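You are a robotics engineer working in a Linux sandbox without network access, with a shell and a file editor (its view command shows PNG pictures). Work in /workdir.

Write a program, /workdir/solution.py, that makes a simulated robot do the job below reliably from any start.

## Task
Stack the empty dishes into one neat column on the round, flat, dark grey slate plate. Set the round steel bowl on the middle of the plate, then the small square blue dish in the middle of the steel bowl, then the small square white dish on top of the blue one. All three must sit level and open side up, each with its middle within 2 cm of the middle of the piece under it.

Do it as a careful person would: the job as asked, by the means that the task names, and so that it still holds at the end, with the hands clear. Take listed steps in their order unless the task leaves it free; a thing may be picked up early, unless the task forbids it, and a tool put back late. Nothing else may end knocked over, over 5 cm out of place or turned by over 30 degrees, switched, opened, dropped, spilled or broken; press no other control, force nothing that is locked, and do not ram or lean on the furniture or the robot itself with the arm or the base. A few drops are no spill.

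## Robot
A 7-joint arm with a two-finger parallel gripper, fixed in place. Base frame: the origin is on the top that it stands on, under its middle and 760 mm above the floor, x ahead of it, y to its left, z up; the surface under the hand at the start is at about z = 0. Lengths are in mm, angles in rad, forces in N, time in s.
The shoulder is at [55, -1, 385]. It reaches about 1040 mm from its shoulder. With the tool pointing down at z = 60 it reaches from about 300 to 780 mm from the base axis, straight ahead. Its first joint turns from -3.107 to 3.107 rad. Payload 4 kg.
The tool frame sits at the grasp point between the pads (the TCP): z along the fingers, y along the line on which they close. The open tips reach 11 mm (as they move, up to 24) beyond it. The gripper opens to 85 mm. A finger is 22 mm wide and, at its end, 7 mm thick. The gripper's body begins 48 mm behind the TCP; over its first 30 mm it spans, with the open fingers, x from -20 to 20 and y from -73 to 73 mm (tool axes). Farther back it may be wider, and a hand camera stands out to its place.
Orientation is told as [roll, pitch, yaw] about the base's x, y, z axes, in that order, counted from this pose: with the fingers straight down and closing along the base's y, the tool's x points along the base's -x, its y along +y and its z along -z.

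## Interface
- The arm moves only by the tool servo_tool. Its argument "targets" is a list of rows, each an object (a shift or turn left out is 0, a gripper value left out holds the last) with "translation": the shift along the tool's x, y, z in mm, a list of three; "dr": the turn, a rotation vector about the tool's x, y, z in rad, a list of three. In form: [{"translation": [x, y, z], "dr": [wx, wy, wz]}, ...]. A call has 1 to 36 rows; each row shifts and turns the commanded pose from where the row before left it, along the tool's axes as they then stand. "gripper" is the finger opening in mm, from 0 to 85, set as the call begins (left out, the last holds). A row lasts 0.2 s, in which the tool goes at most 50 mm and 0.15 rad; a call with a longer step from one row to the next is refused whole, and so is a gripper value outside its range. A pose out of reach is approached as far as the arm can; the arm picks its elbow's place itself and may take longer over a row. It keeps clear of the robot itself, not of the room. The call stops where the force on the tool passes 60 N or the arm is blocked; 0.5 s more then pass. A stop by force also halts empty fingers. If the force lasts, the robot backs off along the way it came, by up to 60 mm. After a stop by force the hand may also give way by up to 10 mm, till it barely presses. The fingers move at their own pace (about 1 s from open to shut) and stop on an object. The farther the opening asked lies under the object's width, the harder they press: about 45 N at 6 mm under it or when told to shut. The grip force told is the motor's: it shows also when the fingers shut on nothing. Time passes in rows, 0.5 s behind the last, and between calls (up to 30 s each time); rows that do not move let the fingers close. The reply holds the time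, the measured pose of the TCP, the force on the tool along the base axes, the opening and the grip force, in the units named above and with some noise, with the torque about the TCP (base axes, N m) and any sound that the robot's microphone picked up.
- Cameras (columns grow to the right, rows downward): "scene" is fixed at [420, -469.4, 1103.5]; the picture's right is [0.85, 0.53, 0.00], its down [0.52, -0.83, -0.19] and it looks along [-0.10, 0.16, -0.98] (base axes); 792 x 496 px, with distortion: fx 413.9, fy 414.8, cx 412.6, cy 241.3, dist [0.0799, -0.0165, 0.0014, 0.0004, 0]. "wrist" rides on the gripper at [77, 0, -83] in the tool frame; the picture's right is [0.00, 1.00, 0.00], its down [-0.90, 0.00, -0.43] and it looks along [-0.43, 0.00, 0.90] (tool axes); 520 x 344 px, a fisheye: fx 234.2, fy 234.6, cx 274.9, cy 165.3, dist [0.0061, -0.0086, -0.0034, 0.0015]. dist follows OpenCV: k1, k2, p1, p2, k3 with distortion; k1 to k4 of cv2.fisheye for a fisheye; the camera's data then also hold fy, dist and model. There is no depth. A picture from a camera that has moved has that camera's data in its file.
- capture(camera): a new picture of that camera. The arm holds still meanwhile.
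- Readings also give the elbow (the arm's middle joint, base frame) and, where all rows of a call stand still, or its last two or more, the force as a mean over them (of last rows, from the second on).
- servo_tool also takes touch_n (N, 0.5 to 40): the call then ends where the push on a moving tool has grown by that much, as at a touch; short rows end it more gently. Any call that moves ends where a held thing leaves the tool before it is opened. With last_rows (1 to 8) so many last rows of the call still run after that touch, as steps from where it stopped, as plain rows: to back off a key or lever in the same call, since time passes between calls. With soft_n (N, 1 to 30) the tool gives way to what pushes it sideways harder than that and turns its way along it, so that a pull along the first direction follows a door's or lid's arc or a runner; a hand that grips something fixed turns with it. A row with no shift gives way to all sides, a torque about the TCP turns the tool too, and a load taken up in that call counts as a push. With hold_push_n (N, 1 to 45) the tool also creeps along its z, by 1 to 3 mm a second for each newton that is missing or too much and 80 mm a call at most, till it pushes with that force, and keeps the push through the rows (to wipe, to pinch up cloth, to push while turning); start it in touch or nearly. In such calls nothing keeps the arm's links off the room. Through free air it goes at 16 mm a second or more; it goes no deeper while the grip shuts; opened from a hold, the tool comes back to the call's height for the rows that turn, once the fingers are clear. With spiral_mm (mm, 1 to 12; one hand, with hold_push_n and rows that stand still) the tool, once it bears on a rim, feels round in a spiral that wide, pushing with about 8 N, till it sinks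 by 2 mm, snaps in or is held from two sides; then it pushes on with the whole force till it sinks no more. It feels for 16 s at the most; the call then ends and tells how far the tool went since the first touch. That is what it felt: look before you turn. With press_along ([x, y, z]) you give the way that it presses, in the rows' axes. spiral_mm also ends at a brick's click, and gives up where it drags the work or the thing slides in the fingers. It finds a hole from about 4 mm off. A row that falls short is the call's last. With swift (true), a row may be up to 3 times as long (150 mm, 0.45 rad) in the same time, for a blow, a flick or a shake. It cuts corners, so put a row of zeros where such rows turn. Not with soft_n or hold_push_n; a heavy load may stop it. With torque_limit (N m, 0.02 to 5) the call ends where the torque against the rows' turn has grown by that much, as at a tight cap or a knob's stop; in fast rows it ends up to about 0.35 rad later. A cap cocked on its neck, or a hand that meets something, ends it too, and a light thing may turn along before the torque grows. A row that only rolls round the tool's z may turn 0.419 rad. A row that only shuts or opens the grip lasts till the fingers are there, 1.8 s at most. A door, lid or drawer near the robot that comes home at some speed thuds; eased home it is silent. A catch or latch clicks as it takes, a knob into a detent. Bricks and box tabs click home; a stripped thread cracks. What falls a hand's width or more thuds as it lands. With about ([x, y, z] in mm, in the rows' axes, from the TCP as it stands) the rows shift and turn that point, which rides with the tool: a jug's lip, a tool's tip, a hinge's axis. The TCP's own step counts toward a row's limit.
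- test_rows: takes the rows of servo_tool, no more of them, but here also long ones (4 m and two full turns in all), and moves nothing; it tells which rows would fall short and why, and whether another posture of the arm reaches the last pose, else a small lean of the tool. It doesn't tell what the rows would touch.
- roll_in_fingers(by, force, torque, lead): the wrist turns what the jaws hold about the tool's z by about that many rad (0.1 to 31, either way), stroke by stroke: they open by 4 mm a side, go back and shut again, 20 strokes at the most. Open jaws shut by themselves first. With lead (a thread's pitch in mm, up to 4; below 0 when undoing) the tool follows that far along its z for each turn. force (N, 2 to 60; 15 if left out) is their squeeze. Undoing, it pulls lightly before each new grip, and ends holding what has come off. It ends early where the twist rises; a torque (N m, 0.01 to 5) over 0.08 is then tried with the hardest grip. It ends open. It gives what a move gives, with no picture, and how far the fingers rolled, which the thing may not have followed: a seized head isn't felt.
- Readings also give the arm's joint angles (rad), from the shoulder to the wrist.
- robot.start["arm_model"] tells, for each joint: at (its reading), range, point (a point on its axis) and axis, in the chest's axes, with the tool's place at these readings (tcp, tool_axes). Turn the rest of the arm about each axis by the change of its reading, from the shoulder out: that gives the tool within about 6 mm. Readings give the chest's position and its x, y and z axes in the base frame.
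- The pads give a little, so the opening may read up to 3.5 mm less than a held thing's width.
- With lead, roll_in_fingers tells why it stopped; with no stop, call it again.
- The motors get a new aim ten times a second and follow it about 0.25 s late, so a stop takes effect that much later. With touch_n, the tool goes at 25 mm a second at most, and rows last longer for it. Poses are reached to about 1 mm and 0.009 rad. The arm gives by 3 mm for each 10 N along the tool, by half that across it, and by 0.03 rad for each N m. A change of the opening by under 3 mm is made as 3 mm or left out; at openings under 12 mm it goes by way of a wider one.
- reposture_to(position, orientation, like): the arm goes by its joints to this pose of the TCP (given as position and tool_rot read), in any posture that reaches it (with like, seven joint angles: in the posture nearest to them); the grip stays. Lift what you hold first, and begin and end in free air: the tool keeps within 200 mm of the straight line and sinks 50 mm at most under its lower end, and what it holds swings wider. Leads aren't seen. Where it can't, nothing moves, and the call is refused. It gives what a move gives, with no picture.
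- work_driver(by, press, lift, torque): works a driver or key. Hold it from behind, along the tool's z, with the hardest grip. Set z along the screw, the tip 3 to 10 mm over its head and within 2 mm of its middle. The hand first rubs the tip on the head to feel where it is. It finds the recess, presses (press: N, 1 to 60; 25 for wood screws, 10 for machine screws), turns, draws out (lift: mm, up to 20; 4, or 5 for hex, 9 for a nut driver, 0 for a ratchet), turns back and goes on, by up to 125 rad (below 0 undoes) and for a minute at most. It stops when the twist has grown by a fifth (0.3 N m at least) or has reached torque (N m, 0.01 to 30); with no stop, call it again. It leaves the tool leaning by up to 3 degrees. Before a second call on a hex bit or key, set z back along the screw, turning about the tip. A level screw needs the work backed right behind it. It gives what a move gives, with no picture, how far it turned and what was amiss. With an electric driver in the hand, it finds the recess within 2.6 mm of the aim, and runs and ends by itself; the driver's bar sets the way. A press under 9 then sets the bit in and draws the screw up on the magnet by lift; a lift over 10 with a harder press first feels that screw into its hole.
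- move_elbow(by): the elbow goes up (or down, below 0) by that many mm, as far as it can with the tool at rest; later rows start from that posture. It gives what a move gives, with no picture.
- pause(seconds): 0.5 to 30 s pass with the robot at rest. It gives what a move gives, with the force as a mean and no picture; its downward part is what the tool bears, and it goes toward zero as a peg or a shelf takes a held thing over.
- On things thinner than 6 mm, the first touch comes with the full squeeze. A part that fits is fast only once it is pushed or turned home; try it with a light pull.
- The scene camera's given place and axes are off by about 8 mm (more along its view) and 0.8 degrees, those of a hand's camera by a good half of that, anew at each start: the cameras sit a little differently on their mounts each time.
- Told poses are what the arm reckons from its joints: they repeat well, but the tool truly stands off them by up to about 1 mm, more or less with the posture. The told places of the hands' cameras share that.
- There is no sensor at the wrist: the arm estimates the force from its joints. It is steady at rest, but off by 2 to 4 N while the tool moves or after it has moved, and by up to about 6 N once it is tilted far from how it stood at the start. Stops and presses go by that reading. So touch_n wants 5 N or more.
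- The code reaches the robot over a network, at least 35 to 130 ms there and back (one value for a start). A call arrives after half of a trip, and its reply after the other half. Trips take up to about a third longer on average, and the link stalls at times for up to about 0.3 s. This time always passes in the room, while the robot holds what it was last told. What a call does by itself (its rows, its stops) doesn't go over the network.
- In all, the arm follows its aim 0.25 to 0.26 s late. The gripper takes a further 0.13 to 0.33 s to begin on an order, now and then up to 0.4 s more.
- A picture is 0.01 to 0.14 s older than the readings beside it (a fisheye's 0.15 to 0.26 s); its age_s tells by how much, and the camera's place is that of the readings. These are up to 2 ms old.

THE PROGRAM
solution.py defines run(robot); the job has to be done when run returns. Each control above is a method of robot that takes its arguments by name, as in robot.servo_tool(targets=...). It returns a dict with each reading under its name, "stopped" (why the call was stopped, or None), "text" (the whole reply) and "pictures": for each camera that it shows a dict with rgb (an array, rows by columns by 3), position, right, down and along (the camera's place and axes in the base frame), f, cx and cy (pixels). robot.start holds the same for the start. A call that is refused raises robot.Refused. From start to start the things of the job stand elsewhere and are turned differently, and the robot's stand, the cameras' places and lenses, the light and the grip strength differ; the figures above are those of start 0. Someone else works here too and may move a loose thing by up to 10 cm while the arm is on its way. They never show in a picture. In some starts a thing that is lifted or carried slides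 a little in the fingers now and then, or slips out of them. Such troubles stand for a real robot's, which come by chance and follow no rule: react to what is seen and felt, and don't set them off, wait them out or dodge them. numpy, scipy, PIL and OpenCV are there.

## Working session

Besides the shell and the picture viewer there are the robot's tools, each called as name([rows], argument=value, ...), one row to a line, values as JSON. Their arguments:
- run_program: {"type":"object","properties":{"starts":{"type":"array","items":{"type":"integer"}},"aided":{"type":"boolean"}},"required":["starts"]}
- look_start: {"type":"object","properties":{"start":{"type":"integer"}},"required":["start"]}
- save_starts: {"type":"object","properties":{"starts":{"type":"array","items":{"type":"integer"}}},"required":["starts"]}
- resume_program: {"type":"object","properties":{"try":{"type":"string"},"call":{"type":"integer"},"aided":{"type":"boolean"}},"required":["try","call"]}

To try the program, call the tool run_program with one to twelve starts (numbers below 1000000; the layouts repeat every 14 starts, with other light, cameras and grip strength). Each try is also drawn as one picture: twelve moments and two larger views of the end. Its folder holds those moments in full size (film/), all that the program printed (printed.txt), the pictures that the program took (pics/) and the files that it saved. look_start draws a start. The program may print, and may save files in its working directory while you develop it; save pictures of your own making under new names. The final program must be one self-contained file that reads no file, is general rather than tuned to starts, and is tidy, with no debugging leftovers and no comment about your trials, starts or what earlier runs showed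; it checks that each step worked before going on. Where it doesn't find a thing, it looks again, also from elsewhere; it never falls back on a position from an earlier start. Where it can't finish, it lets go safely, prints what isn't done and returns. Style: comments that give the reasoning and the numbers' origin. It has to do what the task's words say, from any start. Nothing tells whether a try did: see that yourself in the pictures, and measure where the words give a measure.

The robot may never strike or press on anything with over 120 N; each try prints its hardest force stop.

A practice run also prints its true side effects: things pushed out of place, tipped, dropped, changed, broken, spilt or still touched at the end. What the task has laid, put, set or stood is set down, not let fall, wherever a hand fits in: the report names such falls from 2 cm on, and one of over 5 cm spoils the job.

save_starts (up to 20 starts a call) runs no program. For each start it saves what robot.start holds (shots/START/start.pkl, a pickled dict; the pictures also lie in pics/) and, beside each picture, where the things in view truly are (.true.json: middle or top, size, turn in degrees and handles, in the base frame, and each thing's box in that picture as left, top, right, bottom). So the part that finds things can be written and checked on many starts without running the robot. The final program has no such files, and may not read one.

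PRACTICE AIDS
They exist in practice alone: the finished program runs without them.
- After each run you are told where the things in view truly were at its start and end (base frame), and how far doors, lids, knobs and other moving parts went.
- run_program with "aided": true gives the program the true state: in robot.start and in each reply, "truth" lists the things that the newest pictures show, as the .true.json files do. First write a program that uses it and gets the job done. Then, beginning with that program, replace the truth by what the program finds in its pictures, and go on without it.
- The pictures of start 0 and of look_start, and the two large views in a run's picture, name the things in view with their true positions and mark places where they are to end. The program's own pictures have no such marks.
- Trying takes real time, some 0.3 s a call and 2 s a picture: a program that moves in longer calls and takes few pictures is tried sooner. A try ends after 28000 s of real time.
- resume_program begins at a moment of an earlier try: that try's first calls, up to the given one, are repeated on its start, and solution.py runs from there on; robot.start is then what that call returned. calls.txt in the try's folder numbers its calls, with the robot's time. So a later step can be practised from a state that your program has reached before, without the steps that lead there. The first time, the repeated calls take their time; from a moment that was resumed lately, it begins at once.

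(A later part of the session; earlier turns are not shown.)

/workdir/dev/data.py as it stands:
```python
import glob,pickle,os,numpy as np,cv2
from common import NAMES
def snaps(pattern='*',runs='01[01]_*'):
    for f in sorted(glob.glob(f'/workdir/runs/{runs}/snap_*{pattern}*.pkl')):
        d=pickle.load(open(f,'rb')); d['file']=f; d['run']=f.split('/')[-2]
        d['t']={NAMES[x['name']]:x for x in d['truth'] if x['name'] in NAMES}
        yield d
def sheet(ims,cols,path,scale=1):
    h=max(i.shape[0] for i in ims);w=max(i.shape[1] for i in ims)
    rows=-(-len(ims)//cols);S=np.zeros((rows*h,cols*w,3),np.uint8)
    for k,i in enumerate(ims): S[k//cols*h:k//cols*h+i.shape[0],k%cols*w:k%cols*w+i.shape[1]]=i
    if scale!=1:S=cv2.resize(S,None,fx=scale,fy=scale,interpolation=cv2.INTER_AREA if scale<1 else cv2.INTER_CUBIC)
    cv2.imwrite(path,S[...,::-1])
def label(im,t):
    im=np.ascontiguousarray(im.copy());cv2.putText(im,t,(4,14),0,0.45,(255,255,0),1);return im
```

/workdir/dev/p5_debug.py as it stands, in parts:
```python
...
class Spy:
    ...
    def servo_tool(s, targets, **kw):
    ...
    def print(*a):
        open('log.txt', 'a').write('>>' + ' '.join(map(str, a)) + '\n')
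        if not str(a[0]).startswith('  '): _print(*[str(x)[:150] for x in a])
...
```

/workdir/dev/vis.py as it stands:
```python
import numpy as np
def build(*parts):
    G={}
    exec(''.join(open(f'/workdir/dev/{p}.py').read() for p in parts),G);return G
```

```bash
cd /workdir; cut -c1-330 runs/018_start207/log.txt | head -120
```

```text
#0 begin 3 {} | time_s: 6.2 | position: [373.8, 267.4, 300.0] | tool_rot: [0.0, -0.002, 0.0] | wrist_force: [-1.1, 0.2, 1.1] | mean force: [-1.21, 0.03, 1.58] | finger_gap: 85.3 | grasp_force: 0.0 | joint angles: [0.543, 0.37, -0.215, 1.777, 0.093, 1.004, 2.349]
#0 travel 13 {'gripper': 85} | time_s: 9.4 | position: [524.4, 476.9, 231.9] | tool_rot: [0.246, 0.093, -1.131] | wrist_force: [-1.0, 0.6, 0.4] | mean force: [-0.98, 0.48, 0.37] | finger_gap: 85.3 | grasp_force: 0.0 | joint angles: [0.841, 0.812, 0.089, 1.234, -0.089, 0.838, 1.262]
#1 travel 14 {'gripper': 85} | time_s: 13.4 | position: [555.3, 502.5, 125.4] | tool_rot: [-0.002, 0.258, -2.349] | wrist_force: [0.2, -1.4, 1.1] | mean force: [0.28, -1.32, 0.97] | finger_gap: 85.3 | grasp_force: 0.1 | joint angles: [0.946, 1.056, 0.349, 1.117, -0.435, 0.773, 0.264]
>>  #2 spot plate True 1 true [576.0, 525.0, 3.0] tilt 0 err [ 3.5 -2.4  0. ] yaw -0 tilt 0
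#2 travel 14 {'gripper': 85} | time_s: 17.5 | position: [549.0, 491.2, 164.0] | tool_rot: [-0.247, 0.098, 2.721] | wrist_force: [0.6, 0.6, 0.9] | mean force: [0.63, 0.51, 1.08] | finger_gap: 85.3 | grasp_force: 0.0 | joint angles: [1.07, 1.014, 0.62, 1.183, -0.702, 0.867, -0.771]
>>  #3 spot plate True 1 true [576.0, 525.0, 3.0] tilt 0 err [-0.2 -4.1  0. ] yaw -0 tilt 0
#4 travel 10 {'gripper': 38.0} | time_s: 21.4 | position: [679.1, 566.5, 117.0] | tool_rot: [-0.468, 0.637, 3.103] | wrist_force: [2.1, 0.3, 0.4] | mean force: [2.02, 0.75, 0.42] | finger_gap: 38.5 | grasp_force: 0.0 | joint angles: [0.857, 1.18, 0.204, 1.121, -0.627, 0.101, -0.136]
#5 pick 8 {} | time_s: 25.0 | position: [757.8, 602.5, 79.7] | tool_rot: [-0.464, 0.649, 3.116] | wrist_force: [0.4, 0.0, 1.5] | mean force: [0.33, -0.04, 1.43] | finger_gap: 38.5 | grasp_force: 0.1 | joint angles: [0.824, 1.475, 0.436, 0.541, -0.614, 0.408, -0.347]
#6 pick 3 {} | time_s: 27.7 | position: [757.9, 601.5, 80.1] | tool_rot: [-0.461, 0.642, 3.11] | wrist_force: [-0.1, -0.7, 0.9] | mean force: [0.05, -0.53, 1.02] | finger_gap: 38.5 | grasp_force: 0.0 | joint angles: [0.826, 1.477, 0.45, 0.529, -0.613, 0.424, -0.368]
#6 pick 15 {'touch_n': 8} | time_s: 31.4 | position: [752.5, 618.1, 38.5] | tool_rot: [-0.461, 0.642, 3.119] | wrist_force: [1.3, -0.1, 1.6] | finger_gap: 38.5 | grasp_force: 0.1 | joint angles: [0.826, 1.597, 0.508, 0.368, -0.593, 0.454, -0.469]
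#6 pick 1 {'gripper': 0} | time_s: 33.0 | position: [752.4, 618.0, 38.6] | tool_rot: [-0.457, 0.643, 3.121] | wrist_force: [1.5, 1.7, 1.0] | mean force: [1.52, 0.72, 1.39] | finger_gap: 4.7 | grasp_force: 40.4 | joint angles: [0.826, 1.597, 0.511, 0.367, -0.59, 0.457, -0.473]
#6 pick 4 {} | time_s: 34.6 | position: [748.4, 614.2, 43.3] | tool_rot: [-0.45, 0.63, 3.122] | wrist_force: [1.3, 0.1, -2.7] | mean force: [0.86, 0.36, -2.07] | finger_gap: 4.7 | grasp_force: 40.6 | joint angles: [0.833, 1.566, 0.489, 0.422, -0.593, 0.45, -0.447]
>>Trouble: the arm fell short of a pose
#6 carry 4 {} | time_s: 36.1 | position: [752.0, 617.4, 68.4] | tool_rot: [-0.454, 0.644, 3.119] | wrist_force: [1.9, 0.3, -2.9] | mean force: [1.95, -0.1, -2.66] | finger_gap: 4.7 | grasp_force: 39.7 | joint angles: [0.838, 1.529, 0.492, 0.442, -0.586, 0.457, -0.447]
#6 set_down 4 {} | time_s: 37.5 | position: [750.2, 615.3, 46.0] | tool_rot: [-0.452, 0.639, 3.123] | wrist_force: [1.6, 0.8, -3.1] | mean force: [1.58, 0.84, -3.16] | finger_gap: 4.7 | grasp_force: 40.6 | joint angles: [0.833, 1.566, 0.49, 0.419, -0.586, 0.445, -0.452]
#6 put_back 7 {'touch_n': 6} | time_s: 40.2 | position: [756.3, 621.8, 47.8] | tool_rot: [-0.474, 0.655, 3.108] | wrist_force: [0.5, 0.7, -2.8] | finger_gap: 4.7 | grasp_force: 40.3 | joint angles: [0.824, 1.592, 0.506, 0.36, -0.579, 0.45, -0.483]
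#6 put_back 8 {'touch_n': 6} | time_s: 42.2 | position: [752.9, 618.8, 38.5] | tool_rot: [-0.468, 0.646, 3.11] | wrist_force: [1.2, 0.8, 0.0] | finger_gap: 4.3 | grasp_force: 40.1 | joint angles: [0.826, 1.597, 0.497, 0.375, -0.579, 0.442, -0.476] | stopped in row 7: the force on the tool changed by as much as was asked; the com
#6 let_go 1 {'gripper': 30.0} | time_s: 44.3 | position: [754.1, 619.4, 39.5] | tool_rot: [-0.46, 0.639, 3.114] | wrist_force: [0.9, 0.1, 0.6] | mean force: [0.74, -0.05, 0.75] | finger_gap: 29.9 | grasp_force: 0.0 | joint angles: [0.819, 1.607, 0.511, 0.337, -0.574, 0.475, -0.497]
#6 let_go 9 {} | time_s: 46.7 | position: [693.7, 572.6, 118.7] | tool_rot: [-0.46, 0.639, 3.114] | wrist_force: [1.5, 1.0, -0.2] | mean force: [1.23, 0.74, 0.0] | finger_gap: 29.9 | grasp_force: 0.1 | joint angles: [0.857, 1.208, 0.239, 1.044, -0.593, 0.161, -0.182]
#6 travel 3 {'gripper': 38.0} | time_s: 48.3 | position: [691.8, 569.9, 116.5] | tool_rot: [-0.471, 0.651, 3.108] | wrist_force: [1.3, 1.0, -0.2] | mean force: [1.27, 0.92, -0.25] | finger_gap: 38.2 | grasp_force: 0.1 | joint angles: [0.845, 1.201, 0.204, 1.075, -0.588, 0.113, -0.161]
#7 pick 7 {} | time_s: 52.0 | position: [756.8, 602.4, 80.7] | tool_rot: [-0.464, 0.642, 3.105] | wrist_force: [1.0, 0.1, 1.2] | mean force: [1.31, 0.19, 1.02] | finger_gap: 38.2 | grasp_force: 0.1 | joint angles: [0.826, 1.471, 0.433, 0.541, -0.588, 0.412, -0.379]
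#8 pick 3 {} | time_s: 54.4 | position: [755.9, 603.3, 79.8] | tool_rot: [-0.464, 0.642, 3.105] | wrist_force: [1.0, 0.0, 1.3] | mean force: [1.01, -0.01, 1.35] | finger_gap: 38.2 | grasp_force: 0.1 | joint angles: [0.827, 1.473, 0.435, 0.539, -0.588, 0.412, -0.382]
#8 pick 15 {'touch_n': 8} | time_s: 58.0 | position: [750.6, 618.9, 38.6] | tool_rot: [-0.464, 0.642, 3.114] | wrist_force: [1.5, -0.8, 1.1] | finger_gap: 38.2 | grasp_force: 0.1 | joint angles: [0.827, 1.592, 0.487, 0.386, -0.571, 0.44, -0.475]
#8 pick 1 {'gripper': 0} | time_s: 59.6 | position: [750.4, 618.9, 38.4] | tool_rot: [-0.461, 0.642, 3.114] | wrist_force: [1.5, 0.5, 1.4] | mean force: [1.47, -0.15, 1.29] | finger_gap: 4.0 | grasp_force: 39.3 | joint angles: [0.829, 1.592, 0.49, 0.382, -0.569, 0.443, -0.48]
#8 pick 4 {} | time_s: 60.9 | position: [746.8, 613.8, 39.5] | tool_rot: [-0.445, 0.632, 3.122] | wrist_force: [1.1, -0.1, -1.8] | mean force: [1.04, -0.08, -1.87] | finger_gap: 4.0 | grasp_force: 39.2 | joint angles: [0.836, 1.567, 0.478, 0.429, -0.567, 0.442, -0.463]
>>Trouble: the arm fell short of a pose
#8 carry 4 {} | time_s: 62.6 | position: [751.2, 619.2, 73.1] | tool_rot: [-0.471, 0.646, 3.107] | wrist_force: [1.0, -0.2, -2.7] | mean force: [0.72, 0.16, -2.4] | finger_gap: 4.0 | grasp_force: 39.6 | joint angles: [0.838, 1.515, 0.463, 0.463, -0.567, 0.438, -0.447]
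#8 set_down 5 {} | time_s: 64.2 | position: [747.1, 616.8, 44.2] | tool_rot: [-0.457, 0.634, 3.116] | wrist_force: [1.2, 0.6, -1.3] | mean force: [1.09, 0.13, -1.74] | finger_gap: 4.0 | grasp_force: 39.8 | joint angles: [0.834, 1.562, 0.469, 0.429, -0.564, 0.436, -0.463]
#8 put_back 6 {'touch_n': 6} | time_s: 65.9 | position: [750.5, 620.7, 39.8] | tool_rot: [-0.465, 0.646, 3.112] | wrist_force: [0.5, 0.7, -2.6] | finger_gap: 4.0 | grasp_force: 39.8 | joint angles: [0.829, 1.593, 0.489, 0.377, -0.555, 0.443, -0.494]
#8 put_back 5 {'touch_n': 6} | time_s: 67.5 | position: [750.8, 619.5, 38.0] | tool_rot: [-0.473, 0.642, 3.107] | wrist_force: [1.0, 0.0, -1.0] | finger_gap: 4.0 | grasp_force: 39.1 | joint angles: [0.826, 1.59, 0.471, 0.391, -0.56, 0.429, -0.475]
#8 let_go 1 {'gripper': 30.0} | time_s: 68.8 | position: [749.7, 619.6, 35.6] | tool_rot: [-0.468, 0.637, 3.11] | wrist_force: [1.8, -0.6, -0.6] | mean force: [1.62, -0.47, -0.22] | finger_gap: 29.9 | grasp_force: 0.1 | joint angles: [0.824, 1.597, 0.478, 0.374, -0.557, 0.443, -0.487]
#8 let_go 9 {} | time_s: 71.2 | position: [689.7, 572.2, 115.0] | tool_rot: [-0.468, 0.637, 3.11] | wrist_force: [0.5, 0.3, -0.2] | mean force: [0.23, 0.24, -0.37] | finger_gap: 29.9 | grasp_force: 0.2 | joint angles: [0.85, 1.206, 0.215, 1.059, -0.565, 0.136, -0.197]
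#8 travel 3 {'gripper': 38.0} | time_s: 72.9 | position: [690.6, 571.5, 116.0] | tool_rot: [-0.473, 0.644, 3.098] | wrist_force: [0.4, 0.1, -0.2] | mean force: [0.43, 0.0, -0.14] | finger_gap: 38.2 | grasp_force: 0.1 | joint angles: [0.855, 1.204, 0.218, 1.068, -0.569, 0.12, -0.202]
#9 pick 7 {} | time_s: 76.7 | position: [753.7, 601.7, 80.2] | tool_rot: [-0.469, 0.642, 3.109] | wrist_force: [-0.3, 0.5, -0.3] | mean force: [-0.28, 0.47, -0.41] | finger_gap: 38.2 | grasp_force: 0.0 | joint angles: [0.833, 1.459, 0.436, 0.576, -0.641, 0.394, -0.326]
#10 pick 3 {} | time_s: 79.1 | position: [753.7, 602.3, 80.6] | tool_rot: [-0.459, 0.647, 3.105] | wrist_force: [0.4, 0.5, 0.1] | mean force: [0.28, 0.54, 0.09] | finger_gap: 38.2 | grasp_force: 0.2 | joint angles: [0.843, 1.464, 0.464, 0.567, -0.634, 0.401, -0.36]
#10 pick 15 {'touch_n': 8} | time_s: 82.7 | position: [747.7, 617.5, 38.4] | tool_rot: [-0.466, 0.644, 3.108] | wrist_force: [0.7, -0.3, 0.5] | finger_gap: 38.2 | grasp_force: 0.1 | joint angles: [0.843, 1.576, 0.506, 0.435, -0.623, 0.417, -0.442]
#10 pick 1 {'gripper': 0} | time_s: 84.2 | position: [747.5, 617.8, 38.8] | tool_rot: [-0.464, 0.643, 3.11] | wrist_force: [0.6, 1.8, 0.6] | mean force: [0.89, 0.8, 0.65] | finger_gap: 4.7 | grasp_force: 40.0 | joint angles: [0.843, 1.576, 0.51, 0.428, -0.621, 0.422, -0.447]
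#10 pick 4 {} | time_s: 85.6 | position: [745.9, 614.8, 48.4] | tool_rot: [-0.449, 0.641, 3.119] | wrist_force: [1.9, -0.2, -2.8] | mean force: [1.51, 0.13, -3.07] | finger_gap: 4.7 | grasp_force: 40.2 | joint angles: [0.85, 1.546, 0.504, 0.464, -0.616, 0.429, -0.435]
>>Trouble: the arm fell short of a pose
#10 carry 4 {} | time_s: 87.2 | position: [747.7, 617.9, 69.9] | tool_rot: [-0.473, 0.639, 3.105] | wrist_force: [2.1, 0.0, -3.3] | mean force: [1.89, -0.24, -3.1] | finger_gap: 4.7 | grasp_force: 40.4 | joint angles: [0.846, 1.51, 0.48, 0.489, -0.62, 0.429, -0.414]
#10 set_down 4 {} | time_s: 88.6 | position: [744.1, 614.3, 42.9] | tool_rot: [-0.454, 0.635, 3.117] | wrist_force: [1.8, -0.5, -3.1] | mean force: [1.78, -0.37, -3.55] | finger_gap: 4.7 | grasp_force: 40.3 | joint angles: [0.848, 1.55, 0.489, 0.473, -0.616, 0.419, -0.428]
#10 put_back 6 {'touch_n': 6} | time_s: 91.1 | position: [749.3, 620.5, 46.4] | tool_rot: [-0.471, 0.647, 3.105] | wrist_force: [1.8, -0.1, -3.5] | finger_gap: 4.7 | grasp_force: 40.3 | joint angles: [0.841, 1.569, 0.503, 0.424, -0.609, 0.424, -0.454]
#10 put_back 7 {'touch_n': 6} | time_s: 93.0 | position: [746.7, 617.3, 39.2] | tool_rot: [-0.467, 0.642, 3.109] | wrist_force: [2.5, 0.6, -1.7] | finger_gap: 4.3 | grasp_force: 40.3 | joint angles: [0.841, 1.569, 0.487, 0.445, -0.611, 0.408, -0.435] | stopped in row 6: the force on the tool changed by as much as was asked; the 
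#10 let_go 1 {'gripper': 30.0} | time_s: 95.1 | position: [747.4, 618.1, 37.8] | tool_rot: [-0.461, 0.641, 3.113] | wrist_force: [0.9, -0.3, 0.0] | mean force: [1.32, -0.18, -0.4] | finger_gap: 29.9 | grasp_force: 0.1 | joint angles: [0.84, 1.581, 0.503, 0.415, -0.604, 0.431, -0.456]
#10 let_go 9 {} | time_s: 97.5 | position: [687.0, 570.1, 116.6] | tool_rot: [-0.461, 0.641, 3.113] | wrist_force: [2.4, 0.5, -0.1] | mean force: [2.19, 0.16, 0.12] | finger_gap: 29.9 | grasp_force: 0.1 | joint angles: [0.86, 1.197, 0.227, 1.079, -0.611, 0.133, -0.157]
#10 travel 5 {'gripper': 38.0} | time_s: 99.6 | position: [657.9, 585.9, 117.2] | tool_rot: [-0.466, 0.64, 2.843] | wrist_force: [0.0, -1.0, -0.2] | mean force: [0.36, -0.86, 0.23] | finger_gap: 38.2 | grasp_force: 0.0 | joint angles: [1.204, 1.307, 0.778, 1.047, -0.775, 0.316, -0.668]
>>  reposture [ 1.2  1.3  0.8  1.  -0.8  0.3 -0.7] [ 1.   1.2  0.3  1.   0.5  0.3 -1.6]
#11 pick 7 {} | time_s: 107.7 | position: [725.5, 600.1, 79.9] | tool_rot: [-0.471, 0.642, 2.839] | wrist_force: [1.6, -0.2, -0.5] | mean force: [1.79, -0.06, -0.41] | finger_gap: 38.2 | grasp_force: 0.1 | joint angles: [0.883, 1.422, 0.187, 0.635, 0.422, 0.428, -1.391]
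#12 pick 3 {} | time_s: 110.5 | position: [725.8, 599.0, 80.9] | tool_rot: [-0.463, 0.635, 2.853] | wrist_force: [1.7, -0.3, -0.8] | mean force: [1.59, -0.25, -0.75] | finger_gap: 38.2 | grasp_force: 0.0 | joint angles: [0.873, 1.419, 0.166, 0.63, 0.421, 0.436, -1.363]
#12 pick 15 {'touch_n': 8} | time_s: 114.0 | position: [725.3, 615.3, 37.6] | tool_rot: [-0.463, 0.648, 2.845] | wrist_force: [1.3, -1.7, -0.6] | finger_gap: 38.2 | grasp_force: 0.0 | joint angles: [0.887, 1.559, 0.188, 0.442, 0.41, 0.496, -1.388]
#12 pick 1 {'gripper': 0} | time_s: 115.6 | position: [725.3, 615.5, 38.1] | tool_rot: [-0.457, 0.649, 2.848] | wrist_force: [1.1, -2.4, 0.7] | mean force: [1.21, -1.73, 0.06] | finger_gap: 5.8 | grasp_force: 41.2 | joint angles: [0.887, 1.56, 0.188, 0.435, 0.41, 0.504, -1.384]
#12 pick 4 {} | time_s: 117.0 | position: [724.8, 615.3, 56.5] | tool_rot: [-0.459, 0.646, 2.848] | wrist_force: [1.3, -0.8, -2.9] | mean force: [1.11, -1.12, -2.47] | finger_gap: 5.8 | grasp_force: 41.3 | joint angles: [0.888, 1.517, 0.183, 0.478, 0.408, 0.503, -1.375]
#13 carry 14 {} | time_s: 120.9 | position: [605.1, 459.6, 66.4] | tool_rot: [-0.463, 0.674, -2.92] | wrist_force: [2.3, 0.2, -2.5] | mean force: [2.28, -0.04, -2.55] | finger_gap: 5.8 | grasp_force: 41.4 | joint angles: [0.834, 1.133, 0.356, 1.648, 0.726, -0.586, -1.234]
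>>  #14 spot plate False 1 true [576.0, 525.0, 3.0] tilt 0 err [ 0.3 -0.6  0. ] yaw -0 tilt 0
>>Trouble: the plate is not where it was
#14 carry 13 {} | time_s: 124.8 | position: [726.2, 616.7, 67.0] | tool_rot: [-0.44, 0.674, 2.855] | wrist_force: [1.4, -1.4, -3.4] | mean force: [1.42, -1.18, -3.06] | finger_gap: 5.8 | grasp_force: 41.5 | joint angles: [0.895, 1.513, 0.169, 0.457, 0.464, 0.539, -1.398]
#14 set_down 4 {} | time_s: 126.2 | position: [726.2, 617.3, 53.4] | tool_rot: [-0.441, 0.675, 2.856] | wrist_force: [1.8, -0.3, -2.9] | mean force: [1.76, -0.61, -3.25] | finger_gap: 5.8 | grasp_force: 41.6 | joint angles: [0.895, 1.545, 0.176, 0.429, 0.464, 0.538, -1.405]
#15 set_down 3 {} | time_s: 127.6 | position: [726.0, 615.9, 52.8] | tool_rot: [-0.456, 0.669, 2.846] | wrist_force: [1.8, -0.4, -2.9] | mean force: [1.7, -0.45, -2.98] | finger_gap: 5.8 | grasp_force: 41.5 | joint angles: [0.894, 1.532, 0.178, 0.461, 0.464, 0.508, -1.419]
#15 set_down 10 {'touch_n': 6} | time_s: 129.8 | position: [726.2, 616.6, 38.8] | tool_rot: [-0.445, 0.668, 2.852] | wrist_force: [0.7, -1.3, -1.9] | finger_gap: 5.8 | grasp_force: 41.7 | joint angles: [0.89, 1.574, 0.176, 0.407, 0.457, 0.529, -1.407] | stopped in row 8: the force on the tool changed by as much as was asked; the
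#15 let_go 1 {'gripper': 30.0} | time_s: 131.2 | position: [726.4, 617.0, 38.8] | tool_rot: [-0.447, 0.668, 2.852] | wrist_force: [1.3, -0.2, 0.0] | mean force: [1.27, -0.45, -0.63] | finger_gap: 29.9 | grasp_force: 0.1 | joint angles: [0.89, 1.576, 0.175, 0.401, 0.457, 0.532, -1.405]
#15 let_go 9 {} | time_s: 133.5 | position: [654.3, 588.6, 117.0] | tool_rot: [-0.447, 0.668, 2.852] | wrist_force: [1.1, -0.5, -0.4] | mean force: [0.93, -0.68, -0.25] | finger_gap: 29.9 | grasp_force: 0.1 | joint angles: [1.059, 1.232, 0.349, 1.028, 0.483, 0.291, -1.604]
#16 travel 8 {'gripper': 85} | time_s: 137.2 | position: [549.6, 496.1, 145.4] | tool_rot: [-0.169, 0.197, -3.062] | wrist_force: [0.7, 0.0, 0.5] | mean force: [0.43, -0.29, 0.71] | finger_gap: 85.3 | grasp_force: 0.0 | joint angles: [0.667, 1.018, -0.271, 1.138, 0.328, 0.764, -0.894]
#17 travel 15 {'gripper': 85} | time_s: 141.0 | position: [545.2, 493.3, 163.6] | tool_rot: [0.166, 0.203, -1.631] | wrist_force: [1.2, -0.3, 0.4] | mean force: [1.12, -0.18, 0.4] | finger_gap: 85.3 | grasp_force: 0.0 | joint angles: [0.532, 1.04, -0.583, 1.147, 0.667, 0.86, 0.305]
>>  #18 spot plate True 2 true [576.0, 525.0, 3.0] tilt 0 err [ 0.2 -0.4 -0. ] yaw -0 tilt 0
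#18 travel 18 {'gripper': 38.0} | time_s: 146.4 | position: [655.4, 584.8, 118.0] | tool_rot: [-0.459, 0.649, 2.864] | wrist_force: [1.8, -1.4, -0.1] | mean force: [1.94, -1.32, -0.13] | finger_gap: 38.2 | grasp_force: 0.1 | joint angles: [1.033, 1.213, 0.321, 1.056, 0.471, 0.255, -1.562]
#19 pick 7 {} | time_s: 149.5 | position: [727.1, 598.4, 80.8] | tool_rot: [-0.464, 0.642, 2.852] | wrist_force: [1.0, -0.4, 0.9] | mean force: [1.2, -0.2, 0.85] | finger_gap: 38.2 | grasp_force: 0.1 | joint angles: [0.873, 1.419, 0.164, 0.635, 0.442, 0.429, -1.381]
#20 pick 3 {} | time_s: 151.8 | position: [727.1, 598.2, 79.9] | tool_rot: [-0.473, 0.649, 2.855] | wrist_force: [1.2, -0.1, 0.5] | mean force: [1.28, 0.0, 0.46] | finger_gap: 38.2 | grasp_force: 0.0 | joint angles: [0.874, 1.415, 0.175, 0.656, 0.447, 0.401, -1.388]
#20 pick 15 {'touch_n': 8} | time_s: 155.3 | position: [725.6, 614.5, 37.9] | tool_rot: [-0.465, 0.642, 2.861] | wrist_force: [1.1, 0.1, -0.1] | finger_gap: 38.2 | grasp_force: 0.1 | joint angles: [0.876, 1.548, 0.161, 0.468, 0.428, 0.471, -1.37]
#20 pick 1 {'gripper': 0} | time_s: 156.9 | position: [725.6, 614.4, 38.2] | tool_rot: [-0.463, 0.642, 2.862] | wrist_force: [0.8, 0.5, 0.7] | mean force: [0.91, 0.32, 0.36] | finger_gap: 5.0 | grasp_force: 41.4 | joint angles: [0.876, 1.548, 0.161, 0.464, 0.428, 0.476, -1.368]
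#20 pick 4 {} | time_s: 158.5 | position: [725.2, 614.1, 55.3] | tool_rot: [-0.461, 0.639, 2.86] | wrist_force: [0.7, 0.5, -2.8] | mean force: [0.24, 0.31, -2.91] | finger_gap: 5.0 | grasp_force: 41.4 | joint angles: [0.876, 1.51, 0.154, 0.496, 0.424, 0.483, -1.358]
#21 carry 14 {} | time_s: 162.4 | position: [606.8, 460.5, 68.0] | tool_rot: [-0.445, 0.66, -2.888] | wrist_force: [0.9, -0.3, -2.7] | mean force: [1.29, -0.59, -2.32] | finger_gap: 5.0 | grasp_force: 41.4 | joint angles: [0.745, 1.108, 0.223, 1.62, 0.759, -0.494, -1.154]
>>  #22 spot plate False 1 true [576.0, 525.0, 3.0] tilt 0 err [ 0.2 -0.4 -0. ] yaw -0 tilt 0
>>Trouble: the plate is not where it was
#22 carry 13 {} | time_s: 166.5 | position: [727.4, 615.5, 66.8] | tool_rot: [-0.443, 0.66, 2.873] | wrist_force: [1.0, -0.5, -3.1] | mean force: [1.37, -0.46, -2.86] | finger_gap: 5.0 | grasp_force: 41.0 | joint angles: [0.881, 1.503, 0.155, 0.478, 0.44, 0.513, -1.353]
#22 set_down 4 {} | time_s: 167.9 | position: [727.7, 615.3, 51.8] | tool_rot: [-0.445, 0.667, 2.873] | wrist_force: [1.6, -0.8, -3.4] | mean force: [1.54, -0.52, -3.2] | finger_gap: 5.0 | grasp_force: 40.7 | joint angles: [0.883, 1.534, 0.169, 0.456, 0.442, 0.504, -1.368]
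#23 set_down 3 {} | time_s: 169.3 | position: [727.6, 615.1, 52.6] | tool_rot: [-0.442, 0.656, 2.874] | wrist_force: [1.4, -0.6, -3.1] | mean force: [1.37, -0.65, -3.3] | finger_gap: 5.0 | grasp_force: 41.0 | joint angles: [0.878, 1.534, 0.155, 0.449, 0.435, 0.515, -1.351]
#23 set_down 9 {'touch_n': 6} | time_s: 171.3 | position: [727.4, 615.3, 38.8] | tool_rot: [-0.444, 0.653, 2.878] | wrist_force: [1.2, -0.1, -2.4] | finger_gap: 5.0 | grasp_force: 41.5 | joint angles: [0.874, 1.562, 0.155, 0.422, 0.431, 0.51, -1.347] | stopped in row 7: the force on the tool changed by as much as was asked; the 
#23 let_go 1 {'gripper': 30.0} | time_s: 172.7 | position: [728.4, 616.1, 38.9] | tool_rot: [-0.443, 0.654, 2.878] | wrist_force: [0.7, -0.7, -0.3] | mean force: [0.65, -0.71, -0.68] | finger_gap: 29.9 | grasp_force: 0.1 | joint angles: [0.873, 1.569, 0.152, 0.408, 0.429, 0.517, -1.34]
#23 let_go 9 {} | time_s: 175.1 | position: [657.3, 585.8, 118.1] | tool_rot: [-0.443, 0.654, 2.878] | wrist_force: [1.5, -0.3, -0.7] | mean force: [1.26, -0.44, -0.69] | finger_gap: 29.9 | grasp_force: 0.1 | joint angles: [1.031, 1.218, 0.321, 1.037, 0.45, 0.274, -1.527]
#24 travel 8 {'gripper': 85} | time_s: 178.5 | position: [549.1, 496.7, 144.4] | tool_rot: [-0.174, 0.199, -3.065] | wrist_force: [1.0, -0.3, 1.2] | mean force: [0.49, -0.36, 1.55] | finger_gap: 85.3 | grasp_force: 0.0 | joint angles: [0.672, 1.014, -0.255, 1.145, 0.311, 0.752, -0.888]
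#25 travel 15 {'gripper': 85} | time_s: 182.4 | position: [545.0, 493.2, 163.5] | tool_rot: [0.176, 0.195, -1.63] | wrist_force: [0.6, 0.4, 0.2] | mean force: [0.53, 0.27, 0.38] | finger_gap: 85.3 | grasp_force: 0.1 | joint angles: [0.545, 1.035, -0.564, 1.15, 0.661, 0.855, 0.302]
>>  #26 spot plate True 2 true [576.0, 525.0, 3.0] tilt 0 err [ 0.1 -0.3 -0. ] yaw -0 tilt 0
#26 travel 18 {'gripper': 38.0} | time_s: 187.6 | position: [656.9, 582.7, 117.8] | tool_rot: [-0.465, 0.64, 2.88] | wrist_force: [0.7, -1.2, 0.6] | mean force: [0.77, -1.13, 0.7] | finger_gap: 37.4 | grasp_force: 0.0 | joint angles: [1.021, 1.206, 0.316, 1.07, 0.424, 0.227, -1.496]
#27 pick 7 {} | time_s: 191.1 | position: [728.3, 597.2, 80.3] | tool_rot: [-0.467, 0.646, 2.869] | wrist_force: [1.3, -0.8, 0.2] | mean force: [1.49, -0.7, 0.22] | finger_gap: 37.4 | grasp_force: 0.0 | joint angles: [0.871, 1.414, 0.182, 0.656, 0.403, 0.398, -1.342]
#28 pick 3 {} | time_s: 193.7 | position: [728.0, 599.4, 80.1] | tool_rot: [-0.467, 0.646, 2.869] | wrist_force: [1.4, -0.5, 0.4] | mean force: [1.43, -0.53, 0.36] | finger_gap: 37.4 | grasp_force: 0.1 | joint angles: [0.873, 1.419, 0.18, 0.644, 0.403, 0.407, -1.34]
#28 pick 15 {'touch_n': 8} | time_s: 197.3 | position: [727.0, 615.8, 38.2] | tool_rot: [-0.466, 0.644, 2.878] | wrist_force: [0.6, -0.3, 0.2] | finger_gap: 37.4 | grasp_force: 0.0 | joint angles: [0.873, 1.546, 0.175, 0.468, 0.389, 0.459, -1.328]
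#28 pick 1 {'gripper': 0} | time_s: 199.1 | position: [727.3, 615.0, 38.6] | tool_rot: [-0.457, 0.641, 2.883] | wrist_force: [2.1, -0.4, 0.0] | mean force: [1.38, -0.48, 0.16] | finger_gap: 4.7 | grasp_force: 40.8 | joint angles: [0.869, 1.55, 0.164, 0.454, 0.386, 0.475, -1.312]
#28 pick 4 {} | time_s: 200.4 | position: [726.6, 614.8, 57.9] | tool_rot: [-0.459, 0.642, 2.882] | wrist_force: [1.8, -0.9, -2.1] | mean force: [0.97, -0.47, -2.12] | finger_gap: 4.7 | grasp_force: 41.1 | joint angles: [0.873, 1.504, 0.164, 0.501, 0.384, 0.469, -1.311]
#29 carry 14 {} | time_s: 204.3 | position: [607.6, 460.7, 67.3] | tool_rot: [-0.453, 0.656, -2.878] | wrist_force: [2.7, -0.8, -2.4] | mean force: [2.62, -0.89, -2.47] | finger_gap: 4.7 | grasp_force: 40.2 | joint angles: [0.688, 1.108, 0.148, 1.609, 0.764, -0.466, -1.091]
>>  #30 spot plate False 1 true [576.0, 525.0, 3.0] tilt 0 err [ 0.1 -0.3 -0. ] yaw -0 tilt 0
>>Trouble: the plate is not where it was
#30 carry 13 {} | time_s: 208.2 | position: [727.1, 616.1, 67.3] | tool_rot: [-0.44, 0.649, 2.897] | wrist_force: [1.0, -0.2, -2.8] | mean force: [1.23, 0.07, -2.9] | finger_gap: 4.7 | grasp_force: 41.2 | joint angles: [0.869, 1.497, 0.133, 0.482, 0.417, 0.508, -1.299]
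#30 set_down 4 {} | time_s: 209.7 | position: [728.5, 615.6, 53.4] | tool_rot: [-0.44, 0.656, 2.889] | wrist_force: [1.5, -0.9, -2.2] | mean force: [1.43, -0.6, -2.07] | finger_gap: 4.7 | grasp_force: 40.2 | joint angles: [0.873, 1.531, 0.152, 0.45, 0.419, 0.508, -1.323]
#31 set_down 3 {} | time_s: 211.2 | position: [728.1, 615.6, 52.7] | tool_rot: [-0.438, 0.637, 2.899] | wrist_force: [1.9, -0.3, -2.4] | mean force: [1.84, -0.43, -2.41] | finger_gap: 4.7 | grasp_force: 40.9 | joint angles: [0.859, 1.532, 0.119, 0.436, 0.407, 0.52, -1.279]
#31 set_down 9 {'touch_n': 6} | time_s: 213.3 | position: [728.3, 616.2, 39.4] | tool_rot: [-0.436, 0.637, 2.903] | wrist_force: [1.7, -0.9, 0.0] | finger_gap: 4.7 | grasp_force: 40.6 | joint angles: [0.857, 1.566, 0.122, 0.401, 0.403, 0.524, -1.278] | stopped in row 7: the force on the tool changed by as much as was asked; the 
#31 let_go 1 {'gripper': 30.0} | time_s: 214.6 | position: [728.3, 616.3, 39.3] | tool_rot: [-0.436, 0.635, 2.894] | wrist_force: [1.8, 0.0, 1.4] | mean force: [1.89, -0.32, 1.0] | finger_gap: 29.9 | grasp_force: 0.0 | joint angles: [0.86, 1.569, 0.126, 0.391, 0.401, 0.532, -1.288]
#31 let_go 9 {} | time_s: 217.0 | position: [660.2, 585.6, 120.1] | tool_rot: [-0.436, 0.635, 2.894] | wrist_force: [1.5, -0.4, 0.2] | mean force: [1.35, -0.47, 0.25] | finger_gap: 29.9 | grasp_force: 0.1 | joint angles: [1.002, 1.213, 0.279, 1.018, 0.426, 0.293, -1.463]
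#32 travel 8 {'gripper': 85} | time_s: 220.4 | position: [548.7, 496.8, 145.6] | tool_rot: [-0.173, 0.197, -3.063] | wrist_force: [0.1, 0.1, 1.0] | mean force: [-0.28, 0.13, 1.27] | finger_gap: 85.3 | grasp_force: 0.0 | joint angles: [0.679, 1.011, -0.243, 1.143, 0.293, 0.754, -0.876]
#33 travel 15 {'gripper': 85} | time_s: 224.2 | position: [545.7, 493.6, 163.8] | tool_rot: [0.173, 0.192, -1.633] | wrist_force: [0.1, -0.4, 0.7] | mean force: [0.16, -0.1, 0.76] | finger_gap: 85.3 | grasp_force: 0.2 | joint angles: [0.55, 1.035, -0.555, 1.141, 0.648, 0.862, 0.311]
>>  #34 spot plate True 2 true [576.0, 525.0, 3.0] tilt 0 err [ 0.1 -0.4  0. ] yaw -0 tilt 0
#34 travel 16 {'gripper': 38.0} | time_s: 229.3 | position: [686.7, 566.6, 117.5] | tool_rot: [-0.47, 0.644, -3.136] | wrist_force: [1.6, 0.0, -0.6] | mean force: [1.81, -0.05, -0.61] | finger_gap: 38.2 | grasp_force: 0.0 | joint angles: [0.744, 1.185, 0.002, 1.098, 0.293, 0.087, -0.862]
#35 pick 7 {} | time_s: 232.5 | position: [751.3, 600.1, 79.6] | tool_rot: [-0.463, 0.64, 3.142] | wrist_force: [2.2, 0.3, 0.2] | mean force: [2.4, 0.39, 0.05] | finger_gap: 38.2 | grasp_force: 0.2 | joint angles: [0.686, 1.447, -0.134, 0.579, 0.297, 0.354, -0.731]
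#36 pick 3 {} | time_s: 235.2 | position: [752.1, 600.1, 80.6] | tool_rot: [-0.463, 0.64, 3.142] | wrist_force: [2.1, 0.3, 0.0] | mean force: [2.22, 0.09, 0.19] | finger_gap: 38.2 | grasp_force: 0.0 | joint angles: [0.686, 1.449, -0.138, 0.574, 0.295, 0.36, -0.726]
#36 pick 15 {'touch_n': 8} | time_s: 238.8 | position: [746.7, 615.1, 38.4] | tool_rot: [-0.468, 0.648, -3.136] | wrist_force: [2.0, -0.7, 0.2] | finger_gap: 38.2 | grasp_force: 0.0 | joint angles: [0.712, 1.555, -0.129, 0.461, 0.29, 0.354, -0.728]
#36 pick 1 {'gripper': 0} | time_s: 240.3 | position: [746.8, 615.4, 38.9] | tool_rot: [-0.464, 0.648, -3.135] | wrist_force: [2.1, -0.5, 0.4] | mean force: [2.02, -0.45, 0.37] | finger_gap: 6.1 | grasp_force: 42.2 | joint angles: [0.714, 1.557, -0.127, 0.456, 0.29, 0.361, -0.728]
#36 pick 4 {} | time_s: 241.7 | position: [742.8, 612.0, 41.4] | tool_rot: [-0.448, 0.637, -3.124] | wrist_force: [1.0, -1.0, -3.0] | mean force: [0.99, -0.93, -2.95] | finger_gap: 6.1 | grasp_force: 42.1 | joint angles: [0.714, 1.536, -0.122, 0.483, 0.29, 0.37, -0.731]
>>Trouble: the arm fell short of a pose
#36 carry 4 {} | time_s: 243.3 | position: [748.0, 615.6, 75.3] | tool_rot: [-0.471, 0.655, -3.138] | wrist_force: [1.0, -0.6, -3.7] | mean force: [0.56, -0.64, -3.7] | finger_gap: 6.1 | grasp_force: 42.0 | joint angles: [0.7, 1.482, -0.166, 0.524, 0.36, 0.367, -0.766]
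#36 put_back 16 {'touch_n': 6} | time_s: 247.5 | position: [750.5, 618.0, 38.8] | tool_rot: [-0.48, 0.662, 3.14] | wrist_force: [1.5, -0.6, -1.9] | finger_gap: 6.1 | grasp_force: 41.9 | joint angles: [0.707, 1.571, -0.166, 0.438, 0.351, 0.351, -0.752] | stopped in row 16: the force on the tool changed by as much as was asked; th
#36 put_back 5 {'touch_n': 6} | time_s: 248.8 | position: [750.5, 617.8, 38.7] | tool_rot: [-0.483, 0.662, 3.14] | wrist_force: [1.9, -0.4, -1.2] | finger_gap: 6.1 | grasp_force: 41.5 | joint angles: [0.705, 1.569, -0.166, 0.443, 0.349, 0.346, -0.749] | stopped in row 4: the force on the tool changed by as much as was asked; the
#36 let_go 1 {'gripper': 30.0} | time_s: 250.2 | position: [751.2, 618.6, 38.2] | tool_rot: [-0.478, 0.654, -3.14] | wrist_force: [1.5, -0.8, -0.1] | mean force: [1.46, -0.73, -0.24] | finger_gap: 29.9 | grasp_force: 0.0 | joint angles: [0.703, 1.58, -0.182, 0.412, 0.346, 0.374, -0.731]
#36 let_go 9 {} | time_s: 252.6 | position: [691.3, 568.3, 115.4] | tool_rot: [-0.478, 0.652, -3.14] | wrist_force: [2.1, 0.7, -0.7] | mean force: [1.75, 0.55, -0.49] | finger_gap: 29.9 | grasp_force: 0.0 | joint angles: [0.738, 1.197, -0.003, 1.084, 0.328, 0.077, -0.888]
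#36 travel 3 {'gripper': 38.0} | time_s: 254.2 | position: [690.7, 565.7, 115.8] | tool_rot: [-0.483, 0.662, 3.131] | wrist_force: [2.1, 0.2, -1.0] | mean force: [2.07, 0.21, -0.92] | finger_gap: 38.2 | grasp_force: 0.0 | joint angles: [0.752, 1.19, 0.026, 1.105, 0.318, 0.052, -0.904]
#37 pick 7 {} | time_s: 257.3 | position: [753.0, 601.8, 79.6] | tool_rot: [-0.464, 0.642, -3.133] | wrist_force: [1.7, -0.1, -0.8] | mean force: [1.96, -0.02, -0.9] | finger_gap: 38.2 | grasp_force: 0.1 | joint angles: [0.674, 1.457, -0.178, 0.56, 0.339, 0.365, -0.724]
#38 pick 3 {} | time_s: 259.6 | position: [753.5, 601.3, 81.4] | tool_rot: [-0.466, 0.644, -3.133] | wrist_force: [1.7, -0.1, -0.8] | mean force: [1.73, -0.14, -0.76] | finger_gap: 38.2 | grasp_force: 0.0 | joint angles: [0.674, 1.454, -0.178, 0.562, 0.337, 0.363, -0.724]
#38 pick 15 {'touch_n': 8} | time_s: 263.2 | position: [747.3, 616.5, 37.0] | tool_rot: [-0.464, 0.642, -3.133] | wrist_force: [2.5, 0.1, 0.4] | finger_gap: 38.2 | grasp_force: 0.1 | joint angles: [0.707, 1.571, -0.168, 0.426, 0.328, 0.382, -0.728]
#38 pick 1 {'gripper': 0} | time_s: 264.7 | position: [747.5, 616.8, 38.9] | tool_rot: [-0.462, 0.642, -3.129] | wrist_force: [1.3, 0.9, 1.0] | mean force: [2.1, 0.49, 0.54] | finger_gap: 6.5 | grasp_force: 41.8 | joint angles: [0.707, 1.569, -0.171, 0.424, 0.328, 0.387, -0.724]
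#38 pick 4 {} | time_s: 266.1 | position: [743.6, 612.8, 41.4] | tool_rot: [-0.445, 0.632, -3.121] | wrist_force: [2.2, 0.8, -3.4] | mean force: [2.1, 0.63, -3.38] | finger_gap: 6.5 | grasp_force: 42.4 | joint angles: [0.707, 1.545, -0.161, 0.459, 0.328, 0.393, -0.735]
>>Trouble: the arm fell short of a pose
#38 carry 4 {} | time_s: 267.7 | position: [747.5, 617.1, 72.9] | tool_rot: [-0.466, 0.645, -3.133] | wrist_force: [2.4, -0.8, -2.1] | mean force: [2.26, -0.05, -2.31] | finger_gap: 6.5 | grasp_force: 42.3 | joint angles: [0.705, 1.494, -0.161, 0.492, 0.325, 0.391, -0.735]
```

```bash
cd /workdir; grep -B1 "fell short" runs/018_start207/log.txt | head -12; echo; grep -h "stopped\|short" runs/018_start207/log.txt | sed 's/.*joint angles: \[[^]]*\]//' | sort | uniq -c; sed -n 1,30p runs/018_start207/calls.txt | cut -c1-400
```

```text
#6 pick 4 {} | time_s: 34.6 | position: [748.4, 614.2, 43.3] | tool_rot: [-0.45, 0.63, 3.122] | wrist_force: [1.3, 0.1, -2.7] | mean force: [0.86, 0.36, -2.07] | finger_gap: 4.7 | grasp_force: 40.6 | joint angles: [0.833, 1.566, 0.489, 0.422, -0.593, 0.45, -0.447]
>>Trouble: the arm fell short of a pose
--
#8 pick 4 {} | time_s: 60.9 | position: [746.8, 613.8, 39.5] | tool_rot: [-0.445, 0.632, 3.122] | wrist_force: [1.1, -0.1, -1.8] | mean force: [1.04, -0.08, -1.87] | finger_gap: 4.0 | grasp_force: 39.2 | joint angles: [0.836, 1.567, 0.478, 0.429, -0.567, 0.442, -0.463]
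>>Trouble: the arm fell short of a pose
--
#10 pick 4 {} | time_s: 85.6 | position: [745.9, 614.8, 48.4] | tool_rot: [-0.449, 0.641, 3.119] | wrist_force: [1.9, -0.2, -2.8] | mean force: [1.51, 0.13, -3.07] | finger_gap: 4.7 | grasp_force: 40.2 | joint angles: [0.85, 1.546, 0.504, 0.464, -0.616, 0.429, -0.435]
>>Trouble: the arm fell short of a pose
--
#36 pick 4 {} | time_s: 241.7 | position: [742.8, 612.0, 41.4] | tool_rot: [-0.448, 0.637, -3.124] | wrist_force: [1.0, -1.0, -3.0] | mean force: [0.99, -0.93, -2.95] | finger_gap: 6.1 | grasp_force: 42.1 | joint angles: [0.714, 1.536, -0.122, 0.483, 0.29, 0.37, -0.731]
>>Trouble: the arm fell short of a pose
--

      1  | stopped in row 12: the force on the tool changed by as much as was asked; the commanded pose now lies on the row's line, as far along as the tool got
      1  | stopped in row 16: the force on the tool changed by as much as was asked; the commanded pose now lies on the row's line, as far along as the tool got
      1  | stopped in row 3: the force on the tool changed by as much as was asked; the commanded pose now lies on the row's line, as far along as the tool got
      1  | stopped in row 4: the force on the tool changed by as much as was asked; the commanded pose now lies on the row's line, as far along as the tool got
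      2  | stopped in row 6: the force on the tool changed by as much as was asked; the commanded pose now lies on the row's line, as far along as the tool got
      3  | stopped in row 7: the force on the tool changed by as much as was asked; the commanded pose now lies on the row's line, as far along as the tool got
      1  | stopped in row 8: the force on the tool changed by as much as was asked; the commanded pose now lies on the row's line, as far along as the tool got
      5 >>Trouble: the arm fell short of a pose
1 6.2 s servo_tool
2 6.3 s test_rows
3 9.4 s servo_tool
4 9.5 s capture
5 10.1 s test_rows
6 13.4 s servo_tool
7 13.5 s capture
8 14.1 s test_rows
9 17.5 s servo_tool
10 17.6 s capture
11 18.2 s capture
12 18.8 s test_rows
13 21.4 s servo_tool
14 21.4 s capture
15 25.0 s servo_tool
16 25.1 s capture
17 27.7 s servo_tool
18 31.4 s servo_tool
19 33.0 s servo_tool
20 34.6 s servo_tool
21 34.7 s test_rows
22 36.1 s servo_tool
23 37.5 s servo_tool
24 40.2 s servo_tool
25 42.2 s servo_tool
26 44.3 s servo_tool
27 46.7 s servo_tool
28 47.1 s test_rows
29 48.3 s servo_tool
30 48.4 s capture
```

```bash
cd /workdir/dev; python show.py 018_start207:13,14,15,22
```

```text
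(no output)
```

View /tmp/s.png

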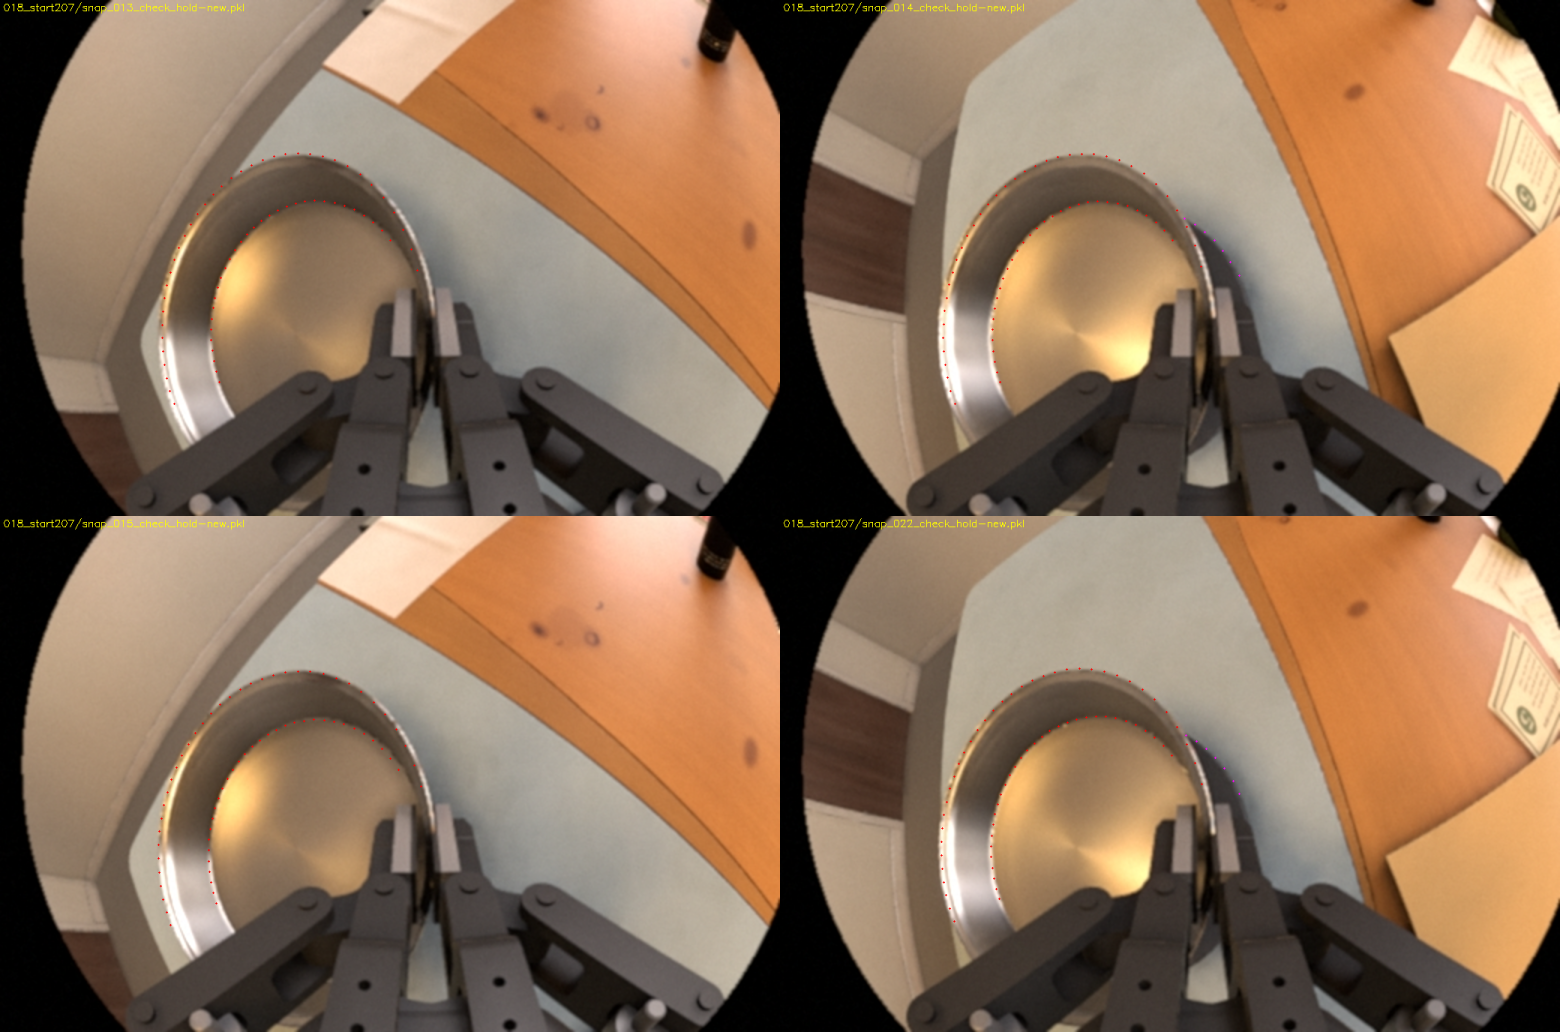

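```bash
cd /workdir; cat > solution.py <<'EOF'
import numpy as np
from scipy.spatial.transform import Rotation
TOOL_DOWN = np.diag([-1.0, 1.0, -1.0])
STILL = {"translation": [0, 0, 0], "dr": [0, 0, 0]}
def run(robot):
    def show(t, r): print(t, r['time_s'], r['position'], r['tool_rot'], r['wrist_force'], r['joint angles'], r['stopped'])
    r = robot.start; show('start', r)
    R = Rotation.from_euler("xyz", r["tool_rot"]).as_matrix() @ TOOL_DOWN
    up = lambda d: {"translation": (R[2] * d).tolist()}
    show('up', robot.servo_tool(targets=[up(9)] * 2 + [STILL] * 2))
    for i in range(8): show(' p', robot.pause(seconds=0.5))
    show('up', robot.servo_tool(targets=[up(7)] * 2 + [STILL] * 2))
    for i in range(4): show(' p', robot.pause(seconds=0.5))
    show('down', robot.servo_tool(targets=[up(-7)] * 2 + [STILL] * 2))
    for i in range(6): show(' p', robot.pause(seconds=0.5))
    show('slow up', robot.servo_tool(targets=[up(2)] * 7 + [STILL] * 2))
    for i in range(4): show(' p', robot.pause(seconds=0.5))
    show('slow down', robot.servo_tool(targets=[up(-2)] * 7 + [STILL] * 2))
    for i in range(4): show(' p', robot.pause(seconds=0.5))
EOF
```

```text
(no output)
```

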